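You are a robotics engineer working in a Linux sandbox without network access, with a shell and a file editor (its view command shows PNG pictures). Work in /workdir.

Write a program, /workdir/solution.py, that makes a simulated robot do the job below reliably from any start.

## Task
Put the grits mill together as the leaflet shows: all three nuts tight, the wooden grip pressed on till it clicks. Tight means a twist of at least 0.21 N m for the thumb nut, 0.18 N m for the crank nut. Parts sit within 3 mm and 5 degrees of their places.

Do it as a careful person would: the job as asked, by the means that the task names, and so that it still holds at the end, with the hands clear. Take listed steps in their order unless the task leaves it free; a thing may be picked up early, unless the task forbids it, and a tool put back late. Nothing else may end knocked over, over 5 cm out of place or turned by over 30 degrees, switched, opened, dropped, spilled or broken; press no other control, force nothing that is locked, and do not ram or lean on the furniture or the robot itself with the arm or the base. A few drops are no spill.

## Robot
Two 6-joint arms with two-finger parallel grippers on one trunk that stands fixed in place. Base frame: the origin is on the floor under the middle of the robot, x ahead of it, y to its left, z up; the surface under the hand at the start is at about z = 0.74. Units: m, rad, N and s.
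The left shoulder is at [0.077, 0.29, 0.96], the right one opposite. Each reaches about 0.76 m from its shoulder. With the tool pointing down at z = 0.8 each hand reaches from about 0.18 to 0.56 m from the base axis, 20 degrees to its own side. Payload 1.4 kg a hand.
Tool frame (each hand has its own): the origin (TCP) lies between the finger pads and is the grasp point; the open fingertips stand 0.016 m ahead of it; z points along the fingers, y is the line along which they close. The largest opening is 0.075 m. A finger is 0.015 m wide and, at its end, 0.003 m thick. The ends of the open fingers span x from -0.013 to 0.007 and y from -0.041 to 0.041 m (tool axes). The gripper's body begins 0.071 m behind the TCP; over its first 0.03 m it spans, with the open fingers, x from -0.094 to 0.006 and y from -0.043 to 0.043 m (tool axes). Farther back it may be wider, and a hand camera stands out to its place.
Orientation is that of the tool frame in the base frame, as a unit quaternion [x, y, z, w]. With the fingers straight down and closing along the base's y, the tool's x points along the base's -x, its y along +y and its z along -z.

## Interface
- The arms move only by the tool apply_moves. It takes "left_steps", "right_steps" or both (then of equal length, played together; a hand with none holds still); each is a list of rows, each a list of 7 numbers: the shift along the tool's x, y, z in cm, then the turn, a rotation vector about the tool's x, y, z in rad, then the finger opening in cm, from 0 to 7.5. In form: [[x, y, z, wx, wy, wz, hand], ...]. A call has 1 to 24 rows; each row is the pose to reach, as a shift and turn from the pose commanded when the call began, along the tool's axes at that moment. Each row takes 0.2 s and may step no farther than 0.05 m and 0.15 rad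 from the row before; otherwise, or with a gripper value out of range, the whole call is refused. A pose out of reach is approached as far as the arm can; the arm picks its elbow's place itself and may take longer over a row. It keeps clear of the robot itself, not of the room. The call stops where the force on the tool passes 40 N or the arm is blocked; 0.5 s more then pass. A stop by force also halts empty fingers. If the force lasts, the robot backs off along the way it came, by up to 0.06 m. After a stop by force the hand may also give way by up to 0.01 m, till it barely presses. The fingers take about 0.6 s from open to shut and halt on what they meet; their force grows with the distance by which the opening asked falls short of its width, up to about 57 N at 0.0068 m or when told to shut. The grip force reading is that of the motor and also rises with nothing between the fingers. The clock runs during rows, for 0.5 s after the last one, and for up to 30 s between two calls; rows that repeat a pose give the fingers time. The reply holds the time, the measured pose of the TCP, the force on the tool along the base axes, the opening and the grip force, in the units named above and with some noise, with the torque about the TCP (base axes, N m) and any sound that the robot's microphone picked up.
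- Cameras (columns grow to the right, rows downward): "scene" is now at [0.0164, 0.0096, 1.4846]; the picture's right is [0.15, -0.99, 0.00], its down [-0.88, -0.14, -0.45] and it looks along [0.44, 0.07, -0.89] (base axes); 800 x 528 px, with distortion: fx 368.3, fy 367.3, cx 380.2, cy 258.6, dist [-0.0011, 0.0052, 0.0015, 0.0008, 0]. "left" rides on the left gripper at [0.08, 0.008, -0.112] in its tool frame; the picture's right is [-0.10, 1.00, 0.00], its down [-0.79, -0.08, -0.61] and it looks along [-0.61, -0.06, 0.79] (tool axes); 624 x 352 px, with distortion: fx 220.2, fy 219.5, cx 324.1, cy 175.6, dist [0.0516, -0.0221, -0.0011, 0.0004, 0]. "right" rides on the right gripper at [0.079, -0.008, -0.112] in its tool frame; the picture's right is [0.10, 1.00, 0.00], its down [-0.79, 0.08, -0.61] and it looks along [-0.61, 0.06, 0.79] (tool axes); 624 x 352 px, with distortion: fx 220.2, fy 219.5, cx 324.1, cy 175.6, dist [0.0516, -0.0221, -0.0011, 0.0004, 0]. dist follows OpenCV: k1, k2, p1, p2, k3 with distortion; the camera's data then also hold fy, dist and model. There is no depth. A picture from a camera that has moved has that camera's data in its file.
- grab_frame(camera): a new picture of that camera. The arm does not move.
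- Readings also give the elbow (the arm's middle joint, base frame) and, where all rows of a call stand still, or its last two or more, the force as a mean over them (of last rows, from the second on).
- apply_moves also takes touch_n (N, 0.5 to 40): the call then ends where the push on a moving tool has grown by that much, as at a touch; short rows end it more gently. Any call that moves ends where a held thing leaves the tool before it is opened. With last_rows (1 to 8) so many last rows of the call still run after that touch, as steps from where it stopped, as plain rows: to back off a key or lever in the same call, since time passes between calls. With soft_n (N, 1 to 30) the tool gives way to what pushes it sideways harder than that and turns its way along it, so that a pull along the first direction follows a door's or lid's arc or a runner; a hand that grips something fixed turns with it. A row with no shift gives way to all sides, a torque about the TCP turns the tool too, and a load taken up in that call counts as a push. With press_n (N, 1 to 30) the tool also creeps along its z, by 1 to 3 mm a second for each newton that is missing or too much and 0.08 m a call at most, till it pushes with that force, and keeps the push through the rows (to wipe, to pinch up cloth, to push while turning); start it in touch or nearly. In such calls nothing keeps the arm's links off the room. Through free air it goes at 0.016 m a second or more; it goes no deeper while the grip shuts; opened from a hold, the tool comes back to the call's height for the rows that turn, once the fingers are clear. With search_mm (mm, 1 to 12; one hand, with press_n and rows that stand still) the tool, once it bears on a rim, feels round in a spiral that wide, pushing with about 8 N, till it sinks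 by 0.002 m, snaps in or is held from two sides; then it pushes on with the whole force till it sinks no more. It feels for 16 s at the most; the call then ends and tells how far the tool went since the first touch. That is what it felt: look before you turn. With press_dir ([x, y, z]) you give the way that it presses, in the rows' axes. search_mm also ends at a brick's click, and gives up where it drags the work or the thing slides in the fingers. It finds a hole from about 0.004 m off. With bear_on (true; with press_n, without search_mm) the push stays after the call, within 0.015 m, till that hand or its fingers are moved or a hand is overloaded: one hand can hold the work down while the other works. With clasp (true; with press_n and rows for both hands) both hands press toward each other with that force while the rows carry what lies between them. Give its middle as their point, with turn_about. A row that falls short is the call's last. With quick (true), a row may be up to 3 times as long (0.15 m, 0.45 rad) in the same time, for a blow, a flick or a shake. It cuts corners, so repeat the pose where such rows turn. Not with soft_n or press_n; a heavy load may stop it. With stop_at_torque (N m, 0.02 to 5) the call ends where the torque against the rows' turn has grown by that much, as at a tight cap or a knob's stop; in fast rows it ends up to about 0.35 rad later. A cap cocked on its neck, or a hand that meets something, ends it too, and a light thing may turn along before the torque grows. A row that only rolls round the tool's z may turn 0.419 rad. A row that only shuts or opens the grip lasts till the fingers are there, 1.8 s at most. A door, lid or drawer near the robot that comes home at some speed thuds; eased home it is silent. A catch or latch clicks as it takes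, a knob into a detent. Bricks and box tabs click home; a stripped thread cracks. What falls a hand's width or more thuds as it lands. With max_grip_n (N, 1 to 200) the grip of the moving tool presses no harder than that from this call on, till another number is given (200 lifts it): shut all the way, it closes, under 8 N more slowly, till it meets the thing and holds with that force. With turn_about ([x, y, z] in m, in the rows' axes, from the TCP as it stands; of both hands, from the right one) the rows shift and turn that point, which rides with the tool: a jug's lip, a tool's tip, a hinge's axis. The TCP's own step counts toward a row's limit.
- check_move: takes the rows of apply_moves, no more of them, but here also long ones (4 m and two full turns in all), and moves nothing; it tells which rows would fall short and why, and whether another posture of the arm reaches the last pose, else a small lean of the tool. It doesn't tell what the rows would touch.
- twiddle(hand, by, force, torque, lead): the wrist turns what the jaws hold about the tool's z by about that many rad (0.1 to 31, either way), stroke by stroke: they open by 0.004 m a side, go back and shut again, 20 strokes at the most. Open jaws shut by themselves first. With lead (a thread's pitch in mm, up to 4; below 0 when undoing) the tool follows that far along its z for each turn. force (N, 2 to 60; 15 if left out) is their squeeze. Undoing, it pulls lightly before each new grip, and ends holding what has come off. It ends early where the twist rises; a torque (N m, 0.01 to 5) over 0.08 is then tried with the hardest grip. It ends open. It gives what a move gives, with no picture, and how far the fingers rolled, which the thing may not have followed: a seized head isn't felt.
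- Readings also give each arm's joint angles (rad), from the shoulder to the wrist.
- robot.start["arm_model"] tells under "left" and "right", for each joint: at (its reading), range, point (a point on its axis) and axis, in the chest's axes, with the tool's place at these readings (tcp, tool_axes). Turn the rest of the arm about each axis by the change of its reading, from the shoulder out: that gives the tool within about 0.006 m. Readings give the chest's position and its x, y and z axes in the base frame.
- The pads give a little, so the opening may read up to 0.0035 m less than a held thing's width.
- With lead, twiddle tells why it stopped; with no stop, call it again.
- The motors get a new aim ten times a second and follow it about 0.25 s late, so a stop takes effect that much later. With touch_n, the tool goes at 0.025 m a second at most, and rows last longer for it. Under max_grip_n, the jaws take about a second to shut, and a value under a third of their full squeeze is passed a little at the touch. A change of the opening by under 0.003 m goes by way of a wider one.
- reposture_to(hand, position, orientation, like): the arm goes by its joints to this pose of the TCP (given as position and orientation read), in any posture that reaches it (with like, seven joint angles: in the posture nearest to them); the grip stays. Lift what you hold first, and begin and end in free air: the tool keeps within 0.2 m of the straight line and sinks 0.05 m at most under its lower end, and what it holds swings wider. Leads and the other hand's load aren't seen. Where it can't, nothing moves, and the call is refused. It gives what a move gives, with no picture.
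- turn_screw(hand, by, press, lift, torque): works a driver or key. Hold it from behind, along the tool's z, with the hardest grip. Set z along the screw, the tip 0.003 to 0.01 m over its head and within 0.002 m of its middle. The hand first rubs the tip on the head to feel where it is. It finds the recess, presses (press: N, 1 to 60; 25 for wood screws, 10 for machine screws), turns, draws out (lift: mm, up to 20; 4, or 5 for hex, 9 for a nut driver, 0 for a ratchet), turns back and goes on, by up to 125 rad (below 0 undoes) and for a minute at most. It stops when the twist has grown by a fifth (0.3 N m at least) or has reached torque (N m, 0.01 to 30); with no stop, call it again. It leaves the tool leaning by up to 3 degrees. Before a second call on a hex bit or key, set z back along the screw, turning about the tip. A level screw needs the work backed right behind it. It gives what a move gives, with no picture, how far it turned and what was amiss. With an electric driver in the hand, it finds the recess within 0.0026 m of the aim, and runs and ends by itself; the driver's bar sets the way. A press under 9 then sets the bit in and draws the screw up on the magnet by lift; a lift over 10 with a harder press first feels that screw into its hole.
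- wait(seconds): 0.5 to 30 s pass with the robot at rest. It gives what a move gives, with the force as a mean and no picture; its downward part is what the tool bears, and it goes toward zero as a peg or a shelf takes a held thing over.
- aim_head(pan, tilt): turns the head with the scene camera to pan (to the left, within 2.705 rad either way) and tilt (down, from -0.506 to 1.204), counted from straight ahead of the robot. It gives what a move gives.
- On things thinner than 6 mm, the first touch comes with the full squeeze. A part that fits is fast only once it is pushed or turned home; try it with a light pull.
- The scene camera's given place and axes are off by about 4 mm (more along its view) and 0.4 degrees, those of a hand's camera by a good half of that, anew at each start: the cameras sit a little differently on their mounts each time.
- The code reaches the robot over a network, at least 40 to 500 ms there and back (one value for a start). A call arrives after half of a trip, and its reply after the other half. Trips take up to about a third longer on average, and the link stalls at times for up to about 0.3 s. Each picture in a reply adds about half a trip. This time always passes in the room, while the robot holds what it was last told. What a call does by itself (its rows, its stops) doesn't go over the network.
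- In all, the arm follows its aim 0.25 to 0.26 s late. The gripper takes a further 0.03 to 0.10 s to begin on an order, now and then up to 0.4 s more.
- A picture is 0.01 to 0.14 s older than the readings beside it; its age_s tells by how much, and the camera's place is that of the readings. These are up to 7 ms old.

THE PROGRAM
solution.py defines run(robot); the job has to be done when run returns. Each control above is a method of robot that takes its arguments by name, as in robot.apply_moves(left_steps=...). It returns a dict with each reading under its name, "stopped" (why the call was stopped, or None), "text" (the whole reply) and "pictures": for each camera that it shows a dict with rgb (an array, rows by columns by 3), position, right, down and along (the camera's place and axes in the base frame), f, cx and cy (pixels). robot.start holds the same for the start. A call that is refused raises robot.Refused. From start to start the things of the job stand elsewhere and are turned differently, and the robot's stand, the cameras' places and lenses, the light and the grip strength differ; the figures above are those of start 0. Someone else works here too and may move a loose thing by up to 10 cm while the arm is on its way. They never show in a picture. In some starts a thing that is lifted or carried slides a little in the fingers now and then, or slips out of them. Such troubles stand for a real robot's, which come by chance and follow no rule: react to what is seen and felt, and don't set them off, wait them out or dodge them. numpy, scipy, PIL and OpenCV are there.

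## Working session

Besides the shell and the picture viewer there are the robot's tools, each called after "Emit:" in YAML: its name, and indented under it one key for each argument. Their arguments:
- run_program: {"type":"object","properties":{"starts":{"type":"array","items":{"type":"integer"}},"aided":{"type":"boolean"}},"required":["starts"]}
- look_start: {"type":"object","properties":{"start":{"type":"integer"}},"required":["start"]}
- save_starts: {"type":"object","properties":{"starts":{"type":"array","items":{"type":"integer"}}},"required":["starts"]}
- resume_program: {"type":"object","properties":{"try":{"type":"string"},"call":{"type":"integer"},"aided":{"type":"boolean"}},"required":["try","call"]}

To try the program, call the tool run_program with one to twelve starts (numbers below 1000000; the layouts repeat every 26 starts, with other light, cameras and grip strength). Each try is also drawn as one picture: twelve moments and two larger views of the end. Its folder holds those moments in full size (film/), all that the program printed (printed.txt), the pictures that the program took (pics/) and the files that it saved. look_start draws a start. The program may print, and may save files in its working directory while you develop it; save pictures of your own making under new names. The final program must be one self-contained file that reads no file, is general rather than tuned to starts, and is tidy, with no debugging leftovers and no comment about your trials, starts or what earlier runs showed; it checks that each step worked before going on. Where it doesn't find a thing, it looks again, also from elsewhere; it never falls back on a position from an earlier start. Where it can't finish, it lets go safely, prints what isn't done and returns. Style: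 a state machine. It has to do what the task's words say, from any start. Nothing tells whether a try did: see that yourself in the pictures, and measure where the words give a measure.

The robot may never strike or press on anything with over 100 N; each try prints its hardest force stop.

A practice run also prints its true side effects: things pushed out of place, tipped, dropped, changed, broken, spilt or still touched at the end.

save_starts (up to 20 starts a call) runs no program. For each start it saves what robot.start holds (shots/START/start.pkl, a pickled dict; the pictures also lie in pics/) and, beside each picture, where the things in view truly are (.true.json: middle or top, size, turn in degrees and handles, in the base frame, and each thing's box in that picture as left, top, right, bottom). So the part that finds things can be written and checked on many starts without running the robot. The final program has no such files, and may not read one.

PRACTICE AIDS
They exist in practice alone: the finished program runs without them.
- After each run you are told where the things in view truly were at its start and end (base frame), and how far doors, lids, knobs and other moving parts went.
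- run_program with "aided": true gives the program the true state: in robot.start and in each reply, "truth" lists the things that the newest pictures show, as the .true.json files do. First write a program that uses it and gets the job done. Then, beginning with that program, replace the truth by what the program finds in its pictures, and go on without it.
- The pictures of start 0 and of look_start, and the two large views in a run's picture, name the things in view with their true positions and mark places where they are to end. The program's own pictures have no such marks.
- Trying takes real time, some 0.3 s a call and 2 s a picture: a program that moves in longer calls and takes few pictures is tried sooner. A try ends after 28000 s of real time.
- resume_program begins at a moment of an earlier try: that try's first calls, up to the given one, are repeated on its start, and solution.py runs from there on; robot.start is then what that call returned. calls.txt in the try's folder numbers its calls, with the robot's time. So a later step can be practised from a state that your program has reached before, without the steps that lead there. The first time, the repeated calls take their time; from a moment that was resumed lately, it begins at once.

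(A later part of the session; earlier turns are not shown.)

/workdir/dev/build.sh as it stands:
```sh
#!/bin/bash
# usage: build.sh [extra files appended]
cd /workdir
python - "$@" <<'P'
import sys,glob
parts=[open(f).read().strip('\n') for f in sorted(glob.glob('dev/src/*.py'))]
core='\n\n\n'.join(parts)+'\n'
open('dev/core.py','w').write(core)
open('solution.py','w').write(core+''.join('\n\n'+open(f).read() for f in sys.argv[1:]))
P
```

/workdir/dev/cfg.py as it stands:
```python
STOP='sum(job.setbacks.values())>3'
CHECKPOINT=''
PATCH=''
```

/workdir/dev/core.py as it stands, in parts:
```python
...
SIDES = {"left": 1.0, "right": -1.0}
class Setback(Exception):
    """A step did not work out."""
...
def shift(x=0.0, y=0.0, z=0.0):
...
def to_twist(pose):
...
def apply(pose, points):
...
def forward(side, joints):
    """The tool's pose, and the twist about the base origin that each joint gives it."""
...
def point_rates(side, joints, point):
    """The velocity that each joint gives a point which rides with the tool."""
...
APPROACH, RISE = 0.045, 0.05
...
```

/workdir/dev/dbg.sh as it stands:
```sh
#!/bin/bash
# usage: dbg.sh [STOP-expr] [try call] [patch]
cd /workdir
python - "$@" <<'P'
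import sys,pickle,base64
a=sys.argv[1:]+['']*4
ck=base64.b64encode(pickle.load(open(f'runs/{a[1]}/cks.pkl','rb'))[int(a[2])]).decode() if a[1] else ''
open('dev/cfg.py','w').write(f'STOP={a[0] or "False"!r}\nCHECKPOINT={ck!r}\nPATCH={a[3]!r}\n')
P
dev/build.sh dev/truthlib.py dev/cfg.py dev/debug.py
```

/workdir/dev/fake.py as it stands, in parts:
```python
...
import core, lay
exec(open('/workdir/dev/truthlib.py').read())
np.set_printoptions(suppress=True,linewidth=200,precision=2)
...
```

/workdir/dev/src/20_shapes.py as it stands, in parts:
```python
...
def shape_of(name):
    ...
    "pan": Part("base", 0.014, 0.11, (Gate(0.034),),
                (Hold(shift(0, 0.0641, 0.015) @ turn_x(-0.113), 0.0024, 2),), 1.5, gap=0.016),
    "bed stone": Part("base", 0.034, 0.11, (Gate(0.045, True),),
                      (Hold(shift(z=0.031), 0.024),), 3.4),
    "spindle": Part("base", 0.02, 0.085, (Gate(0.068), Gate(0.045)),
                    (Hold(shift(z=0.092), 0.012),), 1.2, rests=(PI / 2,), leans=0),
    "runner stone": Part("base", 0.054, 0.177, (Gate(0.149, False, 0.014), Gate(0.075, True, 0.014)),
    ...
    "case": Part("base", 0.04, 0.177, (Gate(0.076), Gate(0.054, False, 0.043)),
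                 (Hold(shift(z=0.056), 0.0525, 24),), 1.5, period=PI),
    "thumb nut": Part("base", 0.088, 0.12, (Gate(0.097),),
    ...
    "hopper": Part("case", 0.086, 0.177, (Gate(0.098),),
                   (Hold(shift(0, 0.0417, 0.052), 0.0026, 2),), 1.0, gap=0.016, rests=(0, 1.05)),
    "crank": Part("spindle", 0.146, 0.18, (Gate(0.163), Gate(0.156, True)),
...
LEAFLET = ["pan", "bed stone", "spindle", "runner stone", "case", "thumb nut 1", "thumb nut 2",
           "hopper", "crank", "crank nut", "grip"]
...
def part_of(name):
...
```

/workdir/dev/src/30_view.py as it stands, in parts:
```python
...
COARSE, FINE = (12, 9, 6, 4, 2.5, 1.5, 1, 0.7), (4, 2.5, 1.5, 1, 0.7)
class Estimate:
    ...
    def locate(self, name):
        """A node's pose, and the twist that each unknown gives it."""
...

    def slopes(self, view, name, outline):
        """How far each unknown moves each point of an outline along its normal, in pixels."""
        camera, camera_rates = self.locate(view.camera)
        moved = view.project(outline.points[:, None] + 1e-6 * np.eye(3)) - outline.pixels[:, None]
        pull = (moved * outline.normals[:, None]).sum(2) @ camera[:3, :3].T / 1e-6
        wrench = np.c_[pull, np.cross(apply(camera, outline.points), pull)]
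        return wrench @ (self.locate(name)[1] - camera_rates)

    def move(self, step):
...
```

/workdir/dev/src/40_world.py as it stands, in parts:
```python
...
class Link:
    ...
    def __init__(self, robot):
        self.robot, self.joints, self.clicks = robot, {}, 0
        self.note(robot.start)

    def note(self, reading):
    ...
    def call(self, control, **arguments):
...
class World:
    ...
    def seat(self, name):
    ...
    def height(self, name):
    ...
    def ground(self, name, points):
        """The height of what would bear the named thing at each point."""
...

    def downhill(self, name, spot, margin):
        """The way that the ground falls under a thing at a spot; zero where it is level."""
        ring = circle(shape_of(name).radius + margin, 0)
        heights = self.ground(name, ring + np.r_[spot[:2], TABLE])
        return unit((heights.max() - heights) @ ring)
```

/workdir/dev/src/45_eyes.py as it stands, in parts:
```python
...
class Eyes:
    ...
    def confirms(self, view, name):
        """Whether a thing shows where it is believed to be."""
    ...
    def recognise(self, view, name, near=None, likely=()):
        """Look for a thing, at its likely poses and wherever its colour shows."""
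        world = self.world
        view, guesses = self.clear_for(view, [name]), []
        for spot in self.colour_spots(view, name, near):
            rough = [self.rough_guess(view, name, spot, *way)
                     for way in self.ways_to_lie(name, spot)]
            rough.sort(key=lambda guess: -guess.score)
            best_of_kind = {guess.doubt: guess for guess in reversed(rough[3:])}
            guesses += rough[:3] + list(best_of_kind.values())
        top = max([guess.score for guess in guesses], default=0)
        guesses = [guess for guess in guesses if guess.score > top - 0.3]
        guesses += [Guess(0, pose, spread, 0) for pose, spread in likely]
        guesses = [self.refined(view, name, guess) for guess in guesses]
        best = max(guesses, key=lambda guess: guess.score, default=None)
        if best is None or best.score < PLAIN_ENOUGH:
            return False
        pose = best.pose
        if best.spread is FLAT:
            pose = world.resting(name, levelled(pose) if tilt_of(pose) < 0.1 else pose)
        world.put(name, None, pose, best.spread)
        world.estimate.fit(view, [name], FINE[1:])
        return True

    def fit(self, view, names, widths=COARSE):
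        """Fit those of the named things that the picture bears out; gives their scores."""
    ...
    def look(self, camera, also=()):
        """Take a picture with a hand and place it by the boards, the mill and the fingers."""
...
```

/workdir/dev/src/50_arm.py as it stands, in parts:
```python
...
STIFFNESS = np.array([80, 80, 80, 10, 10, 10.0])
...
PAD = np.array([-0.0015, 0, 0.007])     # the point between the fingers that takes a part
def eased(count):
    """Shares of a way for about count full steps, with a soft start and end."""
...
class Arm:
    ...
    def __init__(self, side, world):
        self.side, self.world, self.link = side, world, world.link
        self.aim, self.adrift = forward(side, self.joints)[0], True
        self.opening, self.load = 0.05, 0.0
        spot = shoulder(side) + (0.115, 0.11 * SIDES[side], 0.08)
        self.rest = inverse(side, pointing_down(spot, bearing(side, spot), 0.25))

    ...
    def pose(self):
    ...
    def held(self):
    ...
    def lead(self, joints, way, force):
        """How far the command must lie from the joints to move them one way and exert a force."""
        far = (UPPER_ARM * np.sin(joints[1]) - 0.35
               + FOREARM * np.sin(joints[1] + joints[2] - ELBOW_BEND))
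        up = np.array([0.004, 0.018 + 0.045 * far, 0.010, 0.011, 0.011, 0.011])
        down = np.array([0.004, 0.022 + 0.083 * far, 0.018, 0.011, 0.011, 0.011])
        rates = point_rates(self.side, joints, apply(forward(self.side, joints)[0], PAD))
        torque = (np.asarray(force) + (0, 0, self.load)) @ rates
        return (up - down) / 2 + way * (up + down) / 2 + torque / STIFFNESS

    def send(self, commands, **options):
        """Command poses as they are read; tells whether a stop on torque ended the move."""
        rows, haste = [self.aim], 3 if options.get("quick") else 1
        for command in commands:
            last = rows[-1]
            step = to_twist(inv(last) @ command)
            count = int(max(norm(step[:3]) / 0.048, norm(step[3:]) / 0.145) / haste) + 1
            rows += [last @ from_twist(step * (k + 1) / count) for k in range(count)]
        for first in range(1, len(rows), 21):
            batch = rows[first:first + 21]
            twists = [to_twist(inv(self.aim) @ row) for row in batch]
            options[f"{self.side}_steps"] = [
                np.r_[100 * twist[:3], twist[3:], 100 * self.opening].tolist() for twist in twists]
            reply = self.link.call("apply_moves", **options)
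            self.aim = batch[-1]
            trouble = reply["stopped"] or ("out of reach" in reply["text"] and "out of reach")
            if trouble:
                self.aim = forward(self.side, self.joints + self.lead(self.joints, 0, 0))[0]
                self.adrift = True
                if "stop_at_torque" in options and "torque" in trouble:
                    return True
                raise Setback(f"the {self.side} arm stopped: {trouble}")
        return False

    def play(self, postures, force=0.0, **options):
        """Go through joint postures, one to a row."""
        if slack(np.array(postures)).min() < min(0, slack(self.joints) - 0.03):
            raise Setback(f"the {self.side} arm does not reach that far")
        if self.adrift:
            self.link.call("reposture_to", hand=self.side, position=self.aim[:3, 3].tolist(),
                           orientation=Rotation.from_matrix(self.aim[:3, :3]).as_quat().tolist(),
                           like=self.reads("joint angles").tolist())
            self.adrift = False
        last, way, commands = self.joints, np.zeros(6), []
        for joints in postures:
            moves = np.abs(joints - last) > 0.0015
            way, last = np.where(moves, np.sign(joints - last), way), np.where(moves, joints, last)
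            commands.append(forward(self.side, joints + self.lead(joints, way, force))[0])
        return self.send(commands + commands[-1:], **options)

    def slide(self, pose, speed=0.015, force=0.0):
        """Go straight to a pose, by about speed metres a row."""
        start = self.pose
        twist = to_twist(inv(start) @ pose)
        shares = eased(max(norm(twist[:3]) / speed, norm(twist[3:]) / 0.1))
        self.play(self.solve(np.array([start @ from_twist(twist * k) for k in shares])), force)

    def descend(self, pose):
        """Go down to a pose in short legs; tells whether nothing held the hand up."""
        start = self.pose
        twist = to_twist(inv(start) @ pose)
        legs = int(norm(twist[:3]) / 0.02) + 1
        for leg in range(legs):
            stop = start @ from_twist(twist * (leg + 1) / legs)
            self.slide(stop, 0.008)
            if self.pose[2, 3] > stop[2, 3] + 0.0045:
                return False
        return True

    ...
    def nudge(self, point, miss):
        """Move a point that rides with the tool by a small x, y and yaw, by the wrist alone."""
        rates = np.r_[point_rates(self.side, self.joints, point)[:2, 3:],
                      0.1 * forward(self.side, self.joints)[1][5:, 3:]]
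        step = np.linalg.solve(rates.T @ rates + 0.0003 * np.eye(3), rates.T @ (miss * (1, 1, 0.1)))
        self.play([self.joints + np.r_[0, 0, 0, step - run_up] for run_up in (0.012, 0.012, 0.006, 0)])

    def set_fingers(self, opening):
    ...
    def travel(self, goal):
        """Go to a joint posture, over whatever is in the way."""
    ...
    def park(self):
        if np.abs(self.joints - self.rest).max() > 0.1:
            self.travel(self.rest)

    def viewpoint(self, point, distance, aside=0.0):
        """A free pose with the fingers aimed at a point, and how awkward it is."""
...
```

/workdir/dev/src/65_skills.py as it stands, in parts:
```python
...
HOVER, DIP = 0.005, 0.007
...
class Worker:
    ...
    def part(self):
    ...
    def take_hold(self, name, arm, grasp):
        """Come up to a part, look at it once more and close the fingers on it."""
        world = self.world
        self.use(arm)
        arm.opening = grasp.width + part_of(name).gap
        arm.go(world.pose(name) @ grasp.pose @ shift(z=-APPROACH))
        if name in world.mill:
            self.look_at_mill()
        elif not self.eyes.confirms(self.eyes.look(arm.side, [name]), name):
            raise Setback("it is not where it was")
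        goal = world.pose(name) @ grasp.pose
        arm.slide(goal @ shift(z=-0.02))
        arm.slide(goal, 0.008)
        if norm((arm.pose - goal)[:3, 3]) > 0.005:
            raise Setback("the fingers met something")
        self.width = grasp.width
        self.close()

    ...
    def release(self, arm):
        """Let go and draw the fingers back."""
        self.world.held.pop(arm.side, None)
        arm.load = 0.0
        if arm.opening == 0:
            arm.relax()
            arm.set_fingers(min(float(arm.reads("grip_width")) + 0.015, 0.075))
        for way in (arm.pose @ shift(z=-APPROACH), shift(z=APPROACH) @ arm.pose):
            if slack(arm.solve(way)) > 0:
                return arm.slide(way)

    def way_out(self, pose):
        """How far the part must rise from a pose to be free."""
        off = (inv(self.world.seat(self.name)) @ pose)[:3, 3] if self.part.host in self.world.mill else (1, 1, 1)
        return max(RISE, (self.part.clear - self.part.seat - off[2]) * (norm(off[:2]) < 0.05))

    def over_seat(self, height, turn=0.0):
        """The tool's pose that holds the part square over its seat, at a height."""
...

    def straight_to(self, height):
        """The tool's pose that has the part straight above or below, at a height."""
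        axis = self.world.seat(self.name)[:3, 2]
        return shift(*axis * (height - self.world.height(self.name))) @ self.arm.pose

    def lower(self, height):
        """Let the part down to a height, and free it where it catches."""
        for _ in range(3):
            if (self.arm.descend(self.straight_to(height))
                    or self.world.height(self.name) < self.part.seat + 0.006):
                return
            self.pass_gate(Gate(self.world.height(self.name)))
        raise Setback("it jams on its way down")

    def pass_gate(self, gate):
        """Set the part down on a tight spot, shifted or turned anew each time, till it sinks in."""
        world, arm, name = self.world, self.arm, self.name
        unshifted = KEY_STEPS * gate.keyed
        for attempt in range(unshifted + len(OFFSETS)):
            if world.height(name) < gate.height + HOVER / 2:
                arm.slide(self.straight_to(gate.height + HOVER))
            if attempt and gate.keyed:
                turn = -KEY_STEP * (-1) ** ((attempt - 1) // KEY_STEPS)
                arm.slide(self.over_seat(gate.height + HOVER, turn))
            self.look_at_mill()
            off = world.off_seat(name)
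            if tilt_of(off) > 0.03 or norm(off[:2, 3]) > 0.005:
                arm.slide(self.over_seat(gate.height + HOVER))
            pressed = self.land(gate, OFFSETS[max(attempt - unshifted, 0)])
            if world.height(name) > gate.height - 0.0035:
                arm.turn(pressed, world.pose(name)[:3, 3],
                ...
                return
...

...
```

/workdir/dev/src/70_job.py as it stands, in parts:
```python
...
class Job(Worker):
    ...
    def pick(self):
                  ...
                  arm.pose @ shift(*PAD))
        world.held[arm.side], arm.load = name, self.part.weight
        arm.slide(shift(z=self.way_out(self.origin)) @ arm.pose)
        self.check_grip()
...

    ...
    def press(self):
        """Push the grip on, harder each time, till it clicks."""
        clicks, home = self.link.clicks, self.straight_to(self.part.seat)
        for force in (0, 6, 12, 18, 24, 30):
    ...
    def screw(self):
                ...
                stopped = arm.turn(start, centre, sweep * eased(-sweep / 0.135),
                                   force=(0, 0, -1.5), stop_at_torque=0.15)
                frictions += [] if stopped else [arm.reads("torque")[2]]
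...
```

```bash
cd /workdir; cat > dev/ed.py <<'P'
def ed(f,*pairs):
    p='/workdir/dev/'+(f if '/' in f or f in('debug.py','fake.py') else 'src/'+f); s=open(p).read()
    for a,b in zip(pairs[::2],pairs[1::2]):
        assert s.count(a)==1,(f,s.count(a),a)
        s=s.replace(a,b)
    open(p,'w').write(s)
P
cd dev; python - <<'P'
from ed import ed
ed('40_world.py',
'''        self.robot, self.joints, self.clicks = robot, {}, 0
''','''        self.robot, self.joints, self.clicks = robot, {}, 0
        self.adrift = set(SIDES)        # the arms whose commanded pose is not known
''',
'''    def downhill(self''','''    def settle(self, name):
        """Take into account that a loose thing touches the ground."""
        points = apply(self.pose(name), shape_of(name).points)
        lowest = points[:, 2].argmin()
        drop = self.ground(name, points)[lowest] - points[lowest, 2]
        if abs(drop) < 0.005:
            self.estimate.raise_point(name, points[lowest], drop)

    def downhill(self''')
ed('30_view.py',
'''    def slopes(self''','''    def raise_point(self, name, point, rise):
        """Take into account that a point of a thing lies higher than believed."""
        slope = np.array([0, 0, 1, point[1], -point[0], 0]) @ self.locate(name)[1]
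        pull = self.covariance @ slope
        gain = pull / (slope @ pull + 0.0004 ** 2)
        self.move(gain * rise)
        self.covariance = self.covariance - np.outer(gain, pull)

    def slopes(self''')
ed('45_eyes.py',
'''        world.estimate.fit(view, [name], FINE[1:])
''','''        world.estimate.fit(view, [name], FINE[1:])
        if name in LEAFLET:
            world.settle(name)
''')
ed('50_arm.py',
'''        self.aim, self.adrift = forward(side, self.joints)[0], True
        self.opening, self.load = 0.05, 0.0
''','''        self.aim, self.opening = forward(side, self.joints)[0], 0.05
        self.lag = np.zeros(6)          # how far the joints fell short in the last nudges
''',
'''        up = np.array([0.004, 0.018 + 0.045 * far, 0.010, 0.011, 0.011, 0.011])
        down = np.array([0.004, 0.022 + 0.083 * far, 0.018, 0.011, 0.011, 0.011])
        rates = point_rates(self.side, joints, apply(forward(self.side, joints)[0], PAD))
        torque = (np.asarray(force) + (0, 0, self.load)) @ rates
        return (up - down) / 2 + way * (up + down) / 2 + torque / STIFFNESS
''','''        up = np.array([0.005, 0.018 + 0.045 * far, 0.010, 0.011, 0.011, 0.009])
        down = np.array([0.005, 0.025 + 0.06 * far, 0.018, 0.011, 0.011, 0.009])
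        loads = [(PAD, force * np.ones(3))]
        if self.held:
            loads.append((apply(inv(self.grasp), shape_of(self.held).centre),
                          (0, 0, part_of(self.held).weight)))
        tool = forward(self.side, joints)[0]
        torque = sum(push @ point_rates(self.side, joints, apply(tool, at)) for at, push in loads)
        return (up - down) / 2 + way * (up + down) / 2 + torque / STIFFNESS + self.lag
''',
'''                self.aim = forward(self.side, self.joints + self.lead(self.joints, 0, 0))[0]
                self.adrift = True
''','''                self.link.adrift.update(SIDES)
''',
'''        if self.adrift:
            self.link.call(''','''        if self.side in self.link.adrift:
            self.aim = forward(self.side, self.joints + self.lead(self.joints, 0, 0))[0]
            self.link.call(''',
'''            self.adrift = False
''','''            self.link.adrift.remove(self.side)
''',
'''        start = self.pose
        twist = to_twist(inv(start) @ pose)
        shares = eased(''','''        start, self.lag = self.pose, np.zeros(6)
        twist = to_twist(inv(start) @ pose)
        shares = eased(''',
'''    def descend(self, pose):''','''    def reach(self, pose):
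        """Go gently to a pose and make up for a miss; tells whether the hand got there."""
        self.slide(pose, 0.008)
        miss = (pose - self.pose)[:3, 3]
        if norm(miss) > 0.003:
            self.slide(shift(*miss / 2) @ pose)
        return norm((pose - self.pose)[:3, 3]) < 0.005

    def descend(self, pose):''',
'''stop[2, 3] + 0.0045''','''stop[2, 3] + 0.006''',
'''        self.play([self.joints + np.r_[0, 0, 0, step - run_up] for run_up in (0.012, 0.012, 0.006, 0)])
''','''        goal, wrist = self.joints + np.r_[0, 0, 0, step], np.repeat([0, 1], 3)
        self.play([goal - run_up * wrist for run_up in (0.012, 0.012, 0.006, 0)])
        self.lag = np.clip(self.lag + 0.8 * (goal - self.joints) * wrist, -0.02, 0.02)
''',
'''            self.travel(self.rest)
''','''            self.travel(self.rest)
            self.link.adrift.add(self.side)
''')
ed('65_skills.py',
'''        elif not self.eyes.confirms(self.eyes.look(arm.side, [name]), name):
            raise Setback("it is not where it was")
''','''        elif self.eyes.confirms(self.eyes.look(arm.side, [name]), name):
            world.settle(name)
        else:
            raise Setback("it is not where it was")
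''',
'''        arm.slide(goal, 0.008)
        if norm((arm.pose - goal)[:3, 3]) > 0.005:
''','''        if not arm.reach(goal):
''',
'''        arm.load = 0.0
''','',
'''        off = (inv(self.world.seat(self.name)) @ pose)[:3, 3] if self.part.host in self.world.mill else (1, 1, 1)
''','''        if self.part.host not in self.world.mill:
            return RISE
        off = (inv(self.world.seat(self.name)) @ pose)[:3, 3]
''',
'''    def straight_to(self, height):
        """The tool's pose that has the part straight above or below, at a height."""
        axis = self.world.seat(self.name)[:3, 2]
        return shift(*axis * (height - self.world.height(self.name))) @ self.arm.pose

''','',
'''self.arm.descend(self.straight_to(height))''','''self.arm.descend(self.over_seat(height))''',
'''arm.slide(self.straight_to(gate.height + HOVER))''','''arm.slide(self.over_seat(gate.height + HOVER))''')
ed('70_job.py',
'''        world.held[arm.side], arm.load = name, self.part.weight
''','''        world.held[arm.side] = name
''',
'self.straight_to(self.part.seat)','self.over_seat(self.part.seat)',
'stop_at_torque=0.15','stop_at_torque=0.27')
ed('20_shapes.py','0.0024, 2),), 1.5, gap','0.0024, 2),), 1.25, gap','0.024),), 3.4','0.024),), 3.6','0.012),), 1.2,','0.012),), 1.5,','24),), 1.5, period','24),), 2.3, period','2),), 1.0, gap','2),), 0.7, gap')
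P
grep -n "load\|adrift" fake.py; cat fake.py | head -70; grep -h "heard\|stopped\|reach" ../runs/016*/out.txt | cut -c1-220 | sed 's/[0-9.]\+/N/g' | sort | uniq -c | sort -rn | head
```

```text
10:        s.start=pickle.load(open(f'/workdir/shots/{n}/start.pkl','rb')); s.r=dict(s.start); s.r['stopped']=None; s.n=n; s.cmd={}; s.t=0; s.k=0; s.pics=0; s.calls=0
"""Blind kinematic fake: exercises planner + job logic on all layouts."""
import sys,pickle,time,traceback; sys.path[:0]=['/workdir/dev']
from core import *
import core, lay
exec(open('/workdir/dev/truthlib.py').read())
np.set_printoptions(suppress=True,linewidth=200,precision=2)
class R:
    class Refused(Exception): pass
    def __init__(s,n):
        s.start=pickle.load(open(f'/workdir/shots/{n}/start.pkl','rb')); s.r=dict(s.start); s.r['stopped']=None; s.n=n; s.cmd={}; s.t=0; s.k=0; s.pics=0; s.calls=0
    def setp(s,h,T): s.calls+=1; s.cmd[h]=T; s.r[h+'_joint angles']=np.insert(inverse(h,T),2,0); return dict(s.r)
    def reposture_to(s,hand,position,orientation,like):
        T=shift(*position); T[:3,:3]=Rotation.from_quat(orientation).as_matrix(); return s.setp(hand,T)
    def apply_moves(s,**k):
        h='left' if 'left_steps' in k else 'right'; r=np.array(k[h+'_steps']); s.t+=len(r)*.2+.8; q=3 if k.get('quick') else 1
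        d=np.diff(np.vstack([np.zeros(7),r]),axis=0); assert norm(d[:,:3],axis=1).max()<5*q and 0<=r[:,6].min() and r[:,6].max()<=7.5
        s.r[h+'_grip_width']=r[-1,6]/100 or s.job.width; s.r['text']='click' if s.job.state is State.PRESS else ''; s.r['stopped']=None
        s.r[h+'_torque']=[0,0,0.6]
        if 'stop_at_torque' in k:
            s.k+=1; s.r[h+'_torque']=[0,0,0.1]
            if s.k%3==0: s.r['stopped']='torque'
        return s.setp(h,s.cmd[h]@from_twist(r[-1,:6]/[100,100,100,1,1,1]))
    def aim_head(s,**k): return dict(s.r)
class V: scores=Counter({n:1 for n in LEAFLET+['base']})
class FakeEyes:
    def __init__(s,w,r): s.w=w; s.r=r; s.tt=true_things(lay.things(r.n))
    def take_picture(s,c): s.r.pics+=1; return V
    def look(s,c,also=()): s.r.pics+=1; return V
    def balance_white(s,*a): pass
    def find_table(s,v):
        f=min(min(t['centre'][0]-min(t['size'][:2])/2 for T,t in s.tt.values())-0.03,0.29); l=max(t['centre'][1]+t['size'][1]/2 for T,t in s.tt.values())+0.04
        s.w.table=Table((GRID[...,0]>f)&(GRID[...,0]<f+.55)&(GRID[...,1]<l)&(GRID[...,1]>l-1.28))
    def confirms(s,*a): return True
    def follow(s,*a,**k): return True
    def recognise(s,v,name,near=None,likely=()):
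        w=s.w
        if name in w.things:
            P=w.pose(name)
            if s.r.job.visits[name,State.SET_DOWN]:
                t=tilt_of(P); rest=min(part_of(name).rests,key=lambda r:abs(r-t)); ax=unit(np.cross((0,0,1),P[:3,2])); w.put(name,None,w.resting(name,from_twist(np.r_[0,0,0,ax*(rest-t)])@P,w.middle(name)),FLAT)
            return True
        if name not in s.tt:
            if near is None: return False
            w.put(name,None,w.resting(name,np.eye(4),np.array([w.table.front+.04,-.25])),FLAT); return True
        T,t=s.tt[name]; c=np.array(t['centre'])
        if t['tilt']>2 and name!='spindle':
            d=w.downhill(name,c,0.005)
            if name=='crank': d=T[:3,0]*(np.sign(T[:3,0]@d) or 1)
            if not d.any(): d=np.array([np.cos(s.r.n),np.sin(s.r.n),0])
            T=w.resting(name,from_twist(np.r_[0,0,0,np.radians(t['tilt'])*np.cross((0,0,1),d)])@T,c)
        w.put(name,None,T,FLAT); return True
Arm.lead=lambda s,j,w,f:np.zeros(6)
def one(n):
    r=R(n); j=r.job=Job(r); j.eyes=FakeEyes(j.world,r); out=[]; t0=time.time(); core.print=lambda *a:out.append('<'+' '.join(a)+'>')
    P=j.planner
    def wrapf(name,fmt):
        f=getattr(P,name)
        def g(*a,**k):
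            t=time.time(); m=f(*a,**k); out.append(fmt(m,*a)+(f'({time.time()-t:.0f}s)' if time.time()-t>3 else '')); return m
        setattr(P,name,g)
    ab=lambda n:n[:2]+n[-1]
    wrapf('next_move',lambda m,n,l:f'{ab(n)}{m.arm.side[0].upper()}{m.grasp.pitch*100:.0f}'+('' if m.final else '>'))
    wrapf('drag',lambda m,l:f'DRAG{m.arm.side[0]}{m.grasp.pitch*100:.0f}:{norm(l)*100:.0f}cm{m.target[:2,3]}')
    wrapf('stroke',lambda m,n,*a:f'~{m.arm.side[0]}{m.grasp.pitch*100:.0f}/{m.angle:.1f}')
    wrapf('crank_hold',lambda m:f'H{m.grasp.pitch}/{m.angle:.1f}')
    try: j.run()
    except Exception: out.append(traceback.format_exc()[-700:])
    return f'{n} {r.t:.0f}s {r.calls}c {r.pics}p cpu{time.time()-t0:.0f} '+' '.join(out).replace('<The mill is put together.>','OK').replace('26/-2.9','').replace('26','')
if __name__=='__main__':
    from multiprocessing import Poolgrep: ../runs/016*/out.txt: No such file or directory
```

```bash
cd /workdir; dev/dbg.sh "sum(job.setbacks.values())>4"; OMP_NUM_THREADS=1 timeout 500 python dev/fake.py 0 3
```

```text
0 788s 353c 95p cpu53 panL beeL speL rueL38 caeR50 th1R ~l th2R38 ~l horR38 crkR crtL74 ~l H1.1/0.0 ~l grpR OK
3 843s 373c 98p cpu55 horR>(15s) DRAGl:16cm[0.37 0.08] panL beeL speL rueL38 caeR50 th1R50 ~l th2R ~l horR50 crkR crtR38 ~l H1.3/0.0 ~l grpR OK
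```

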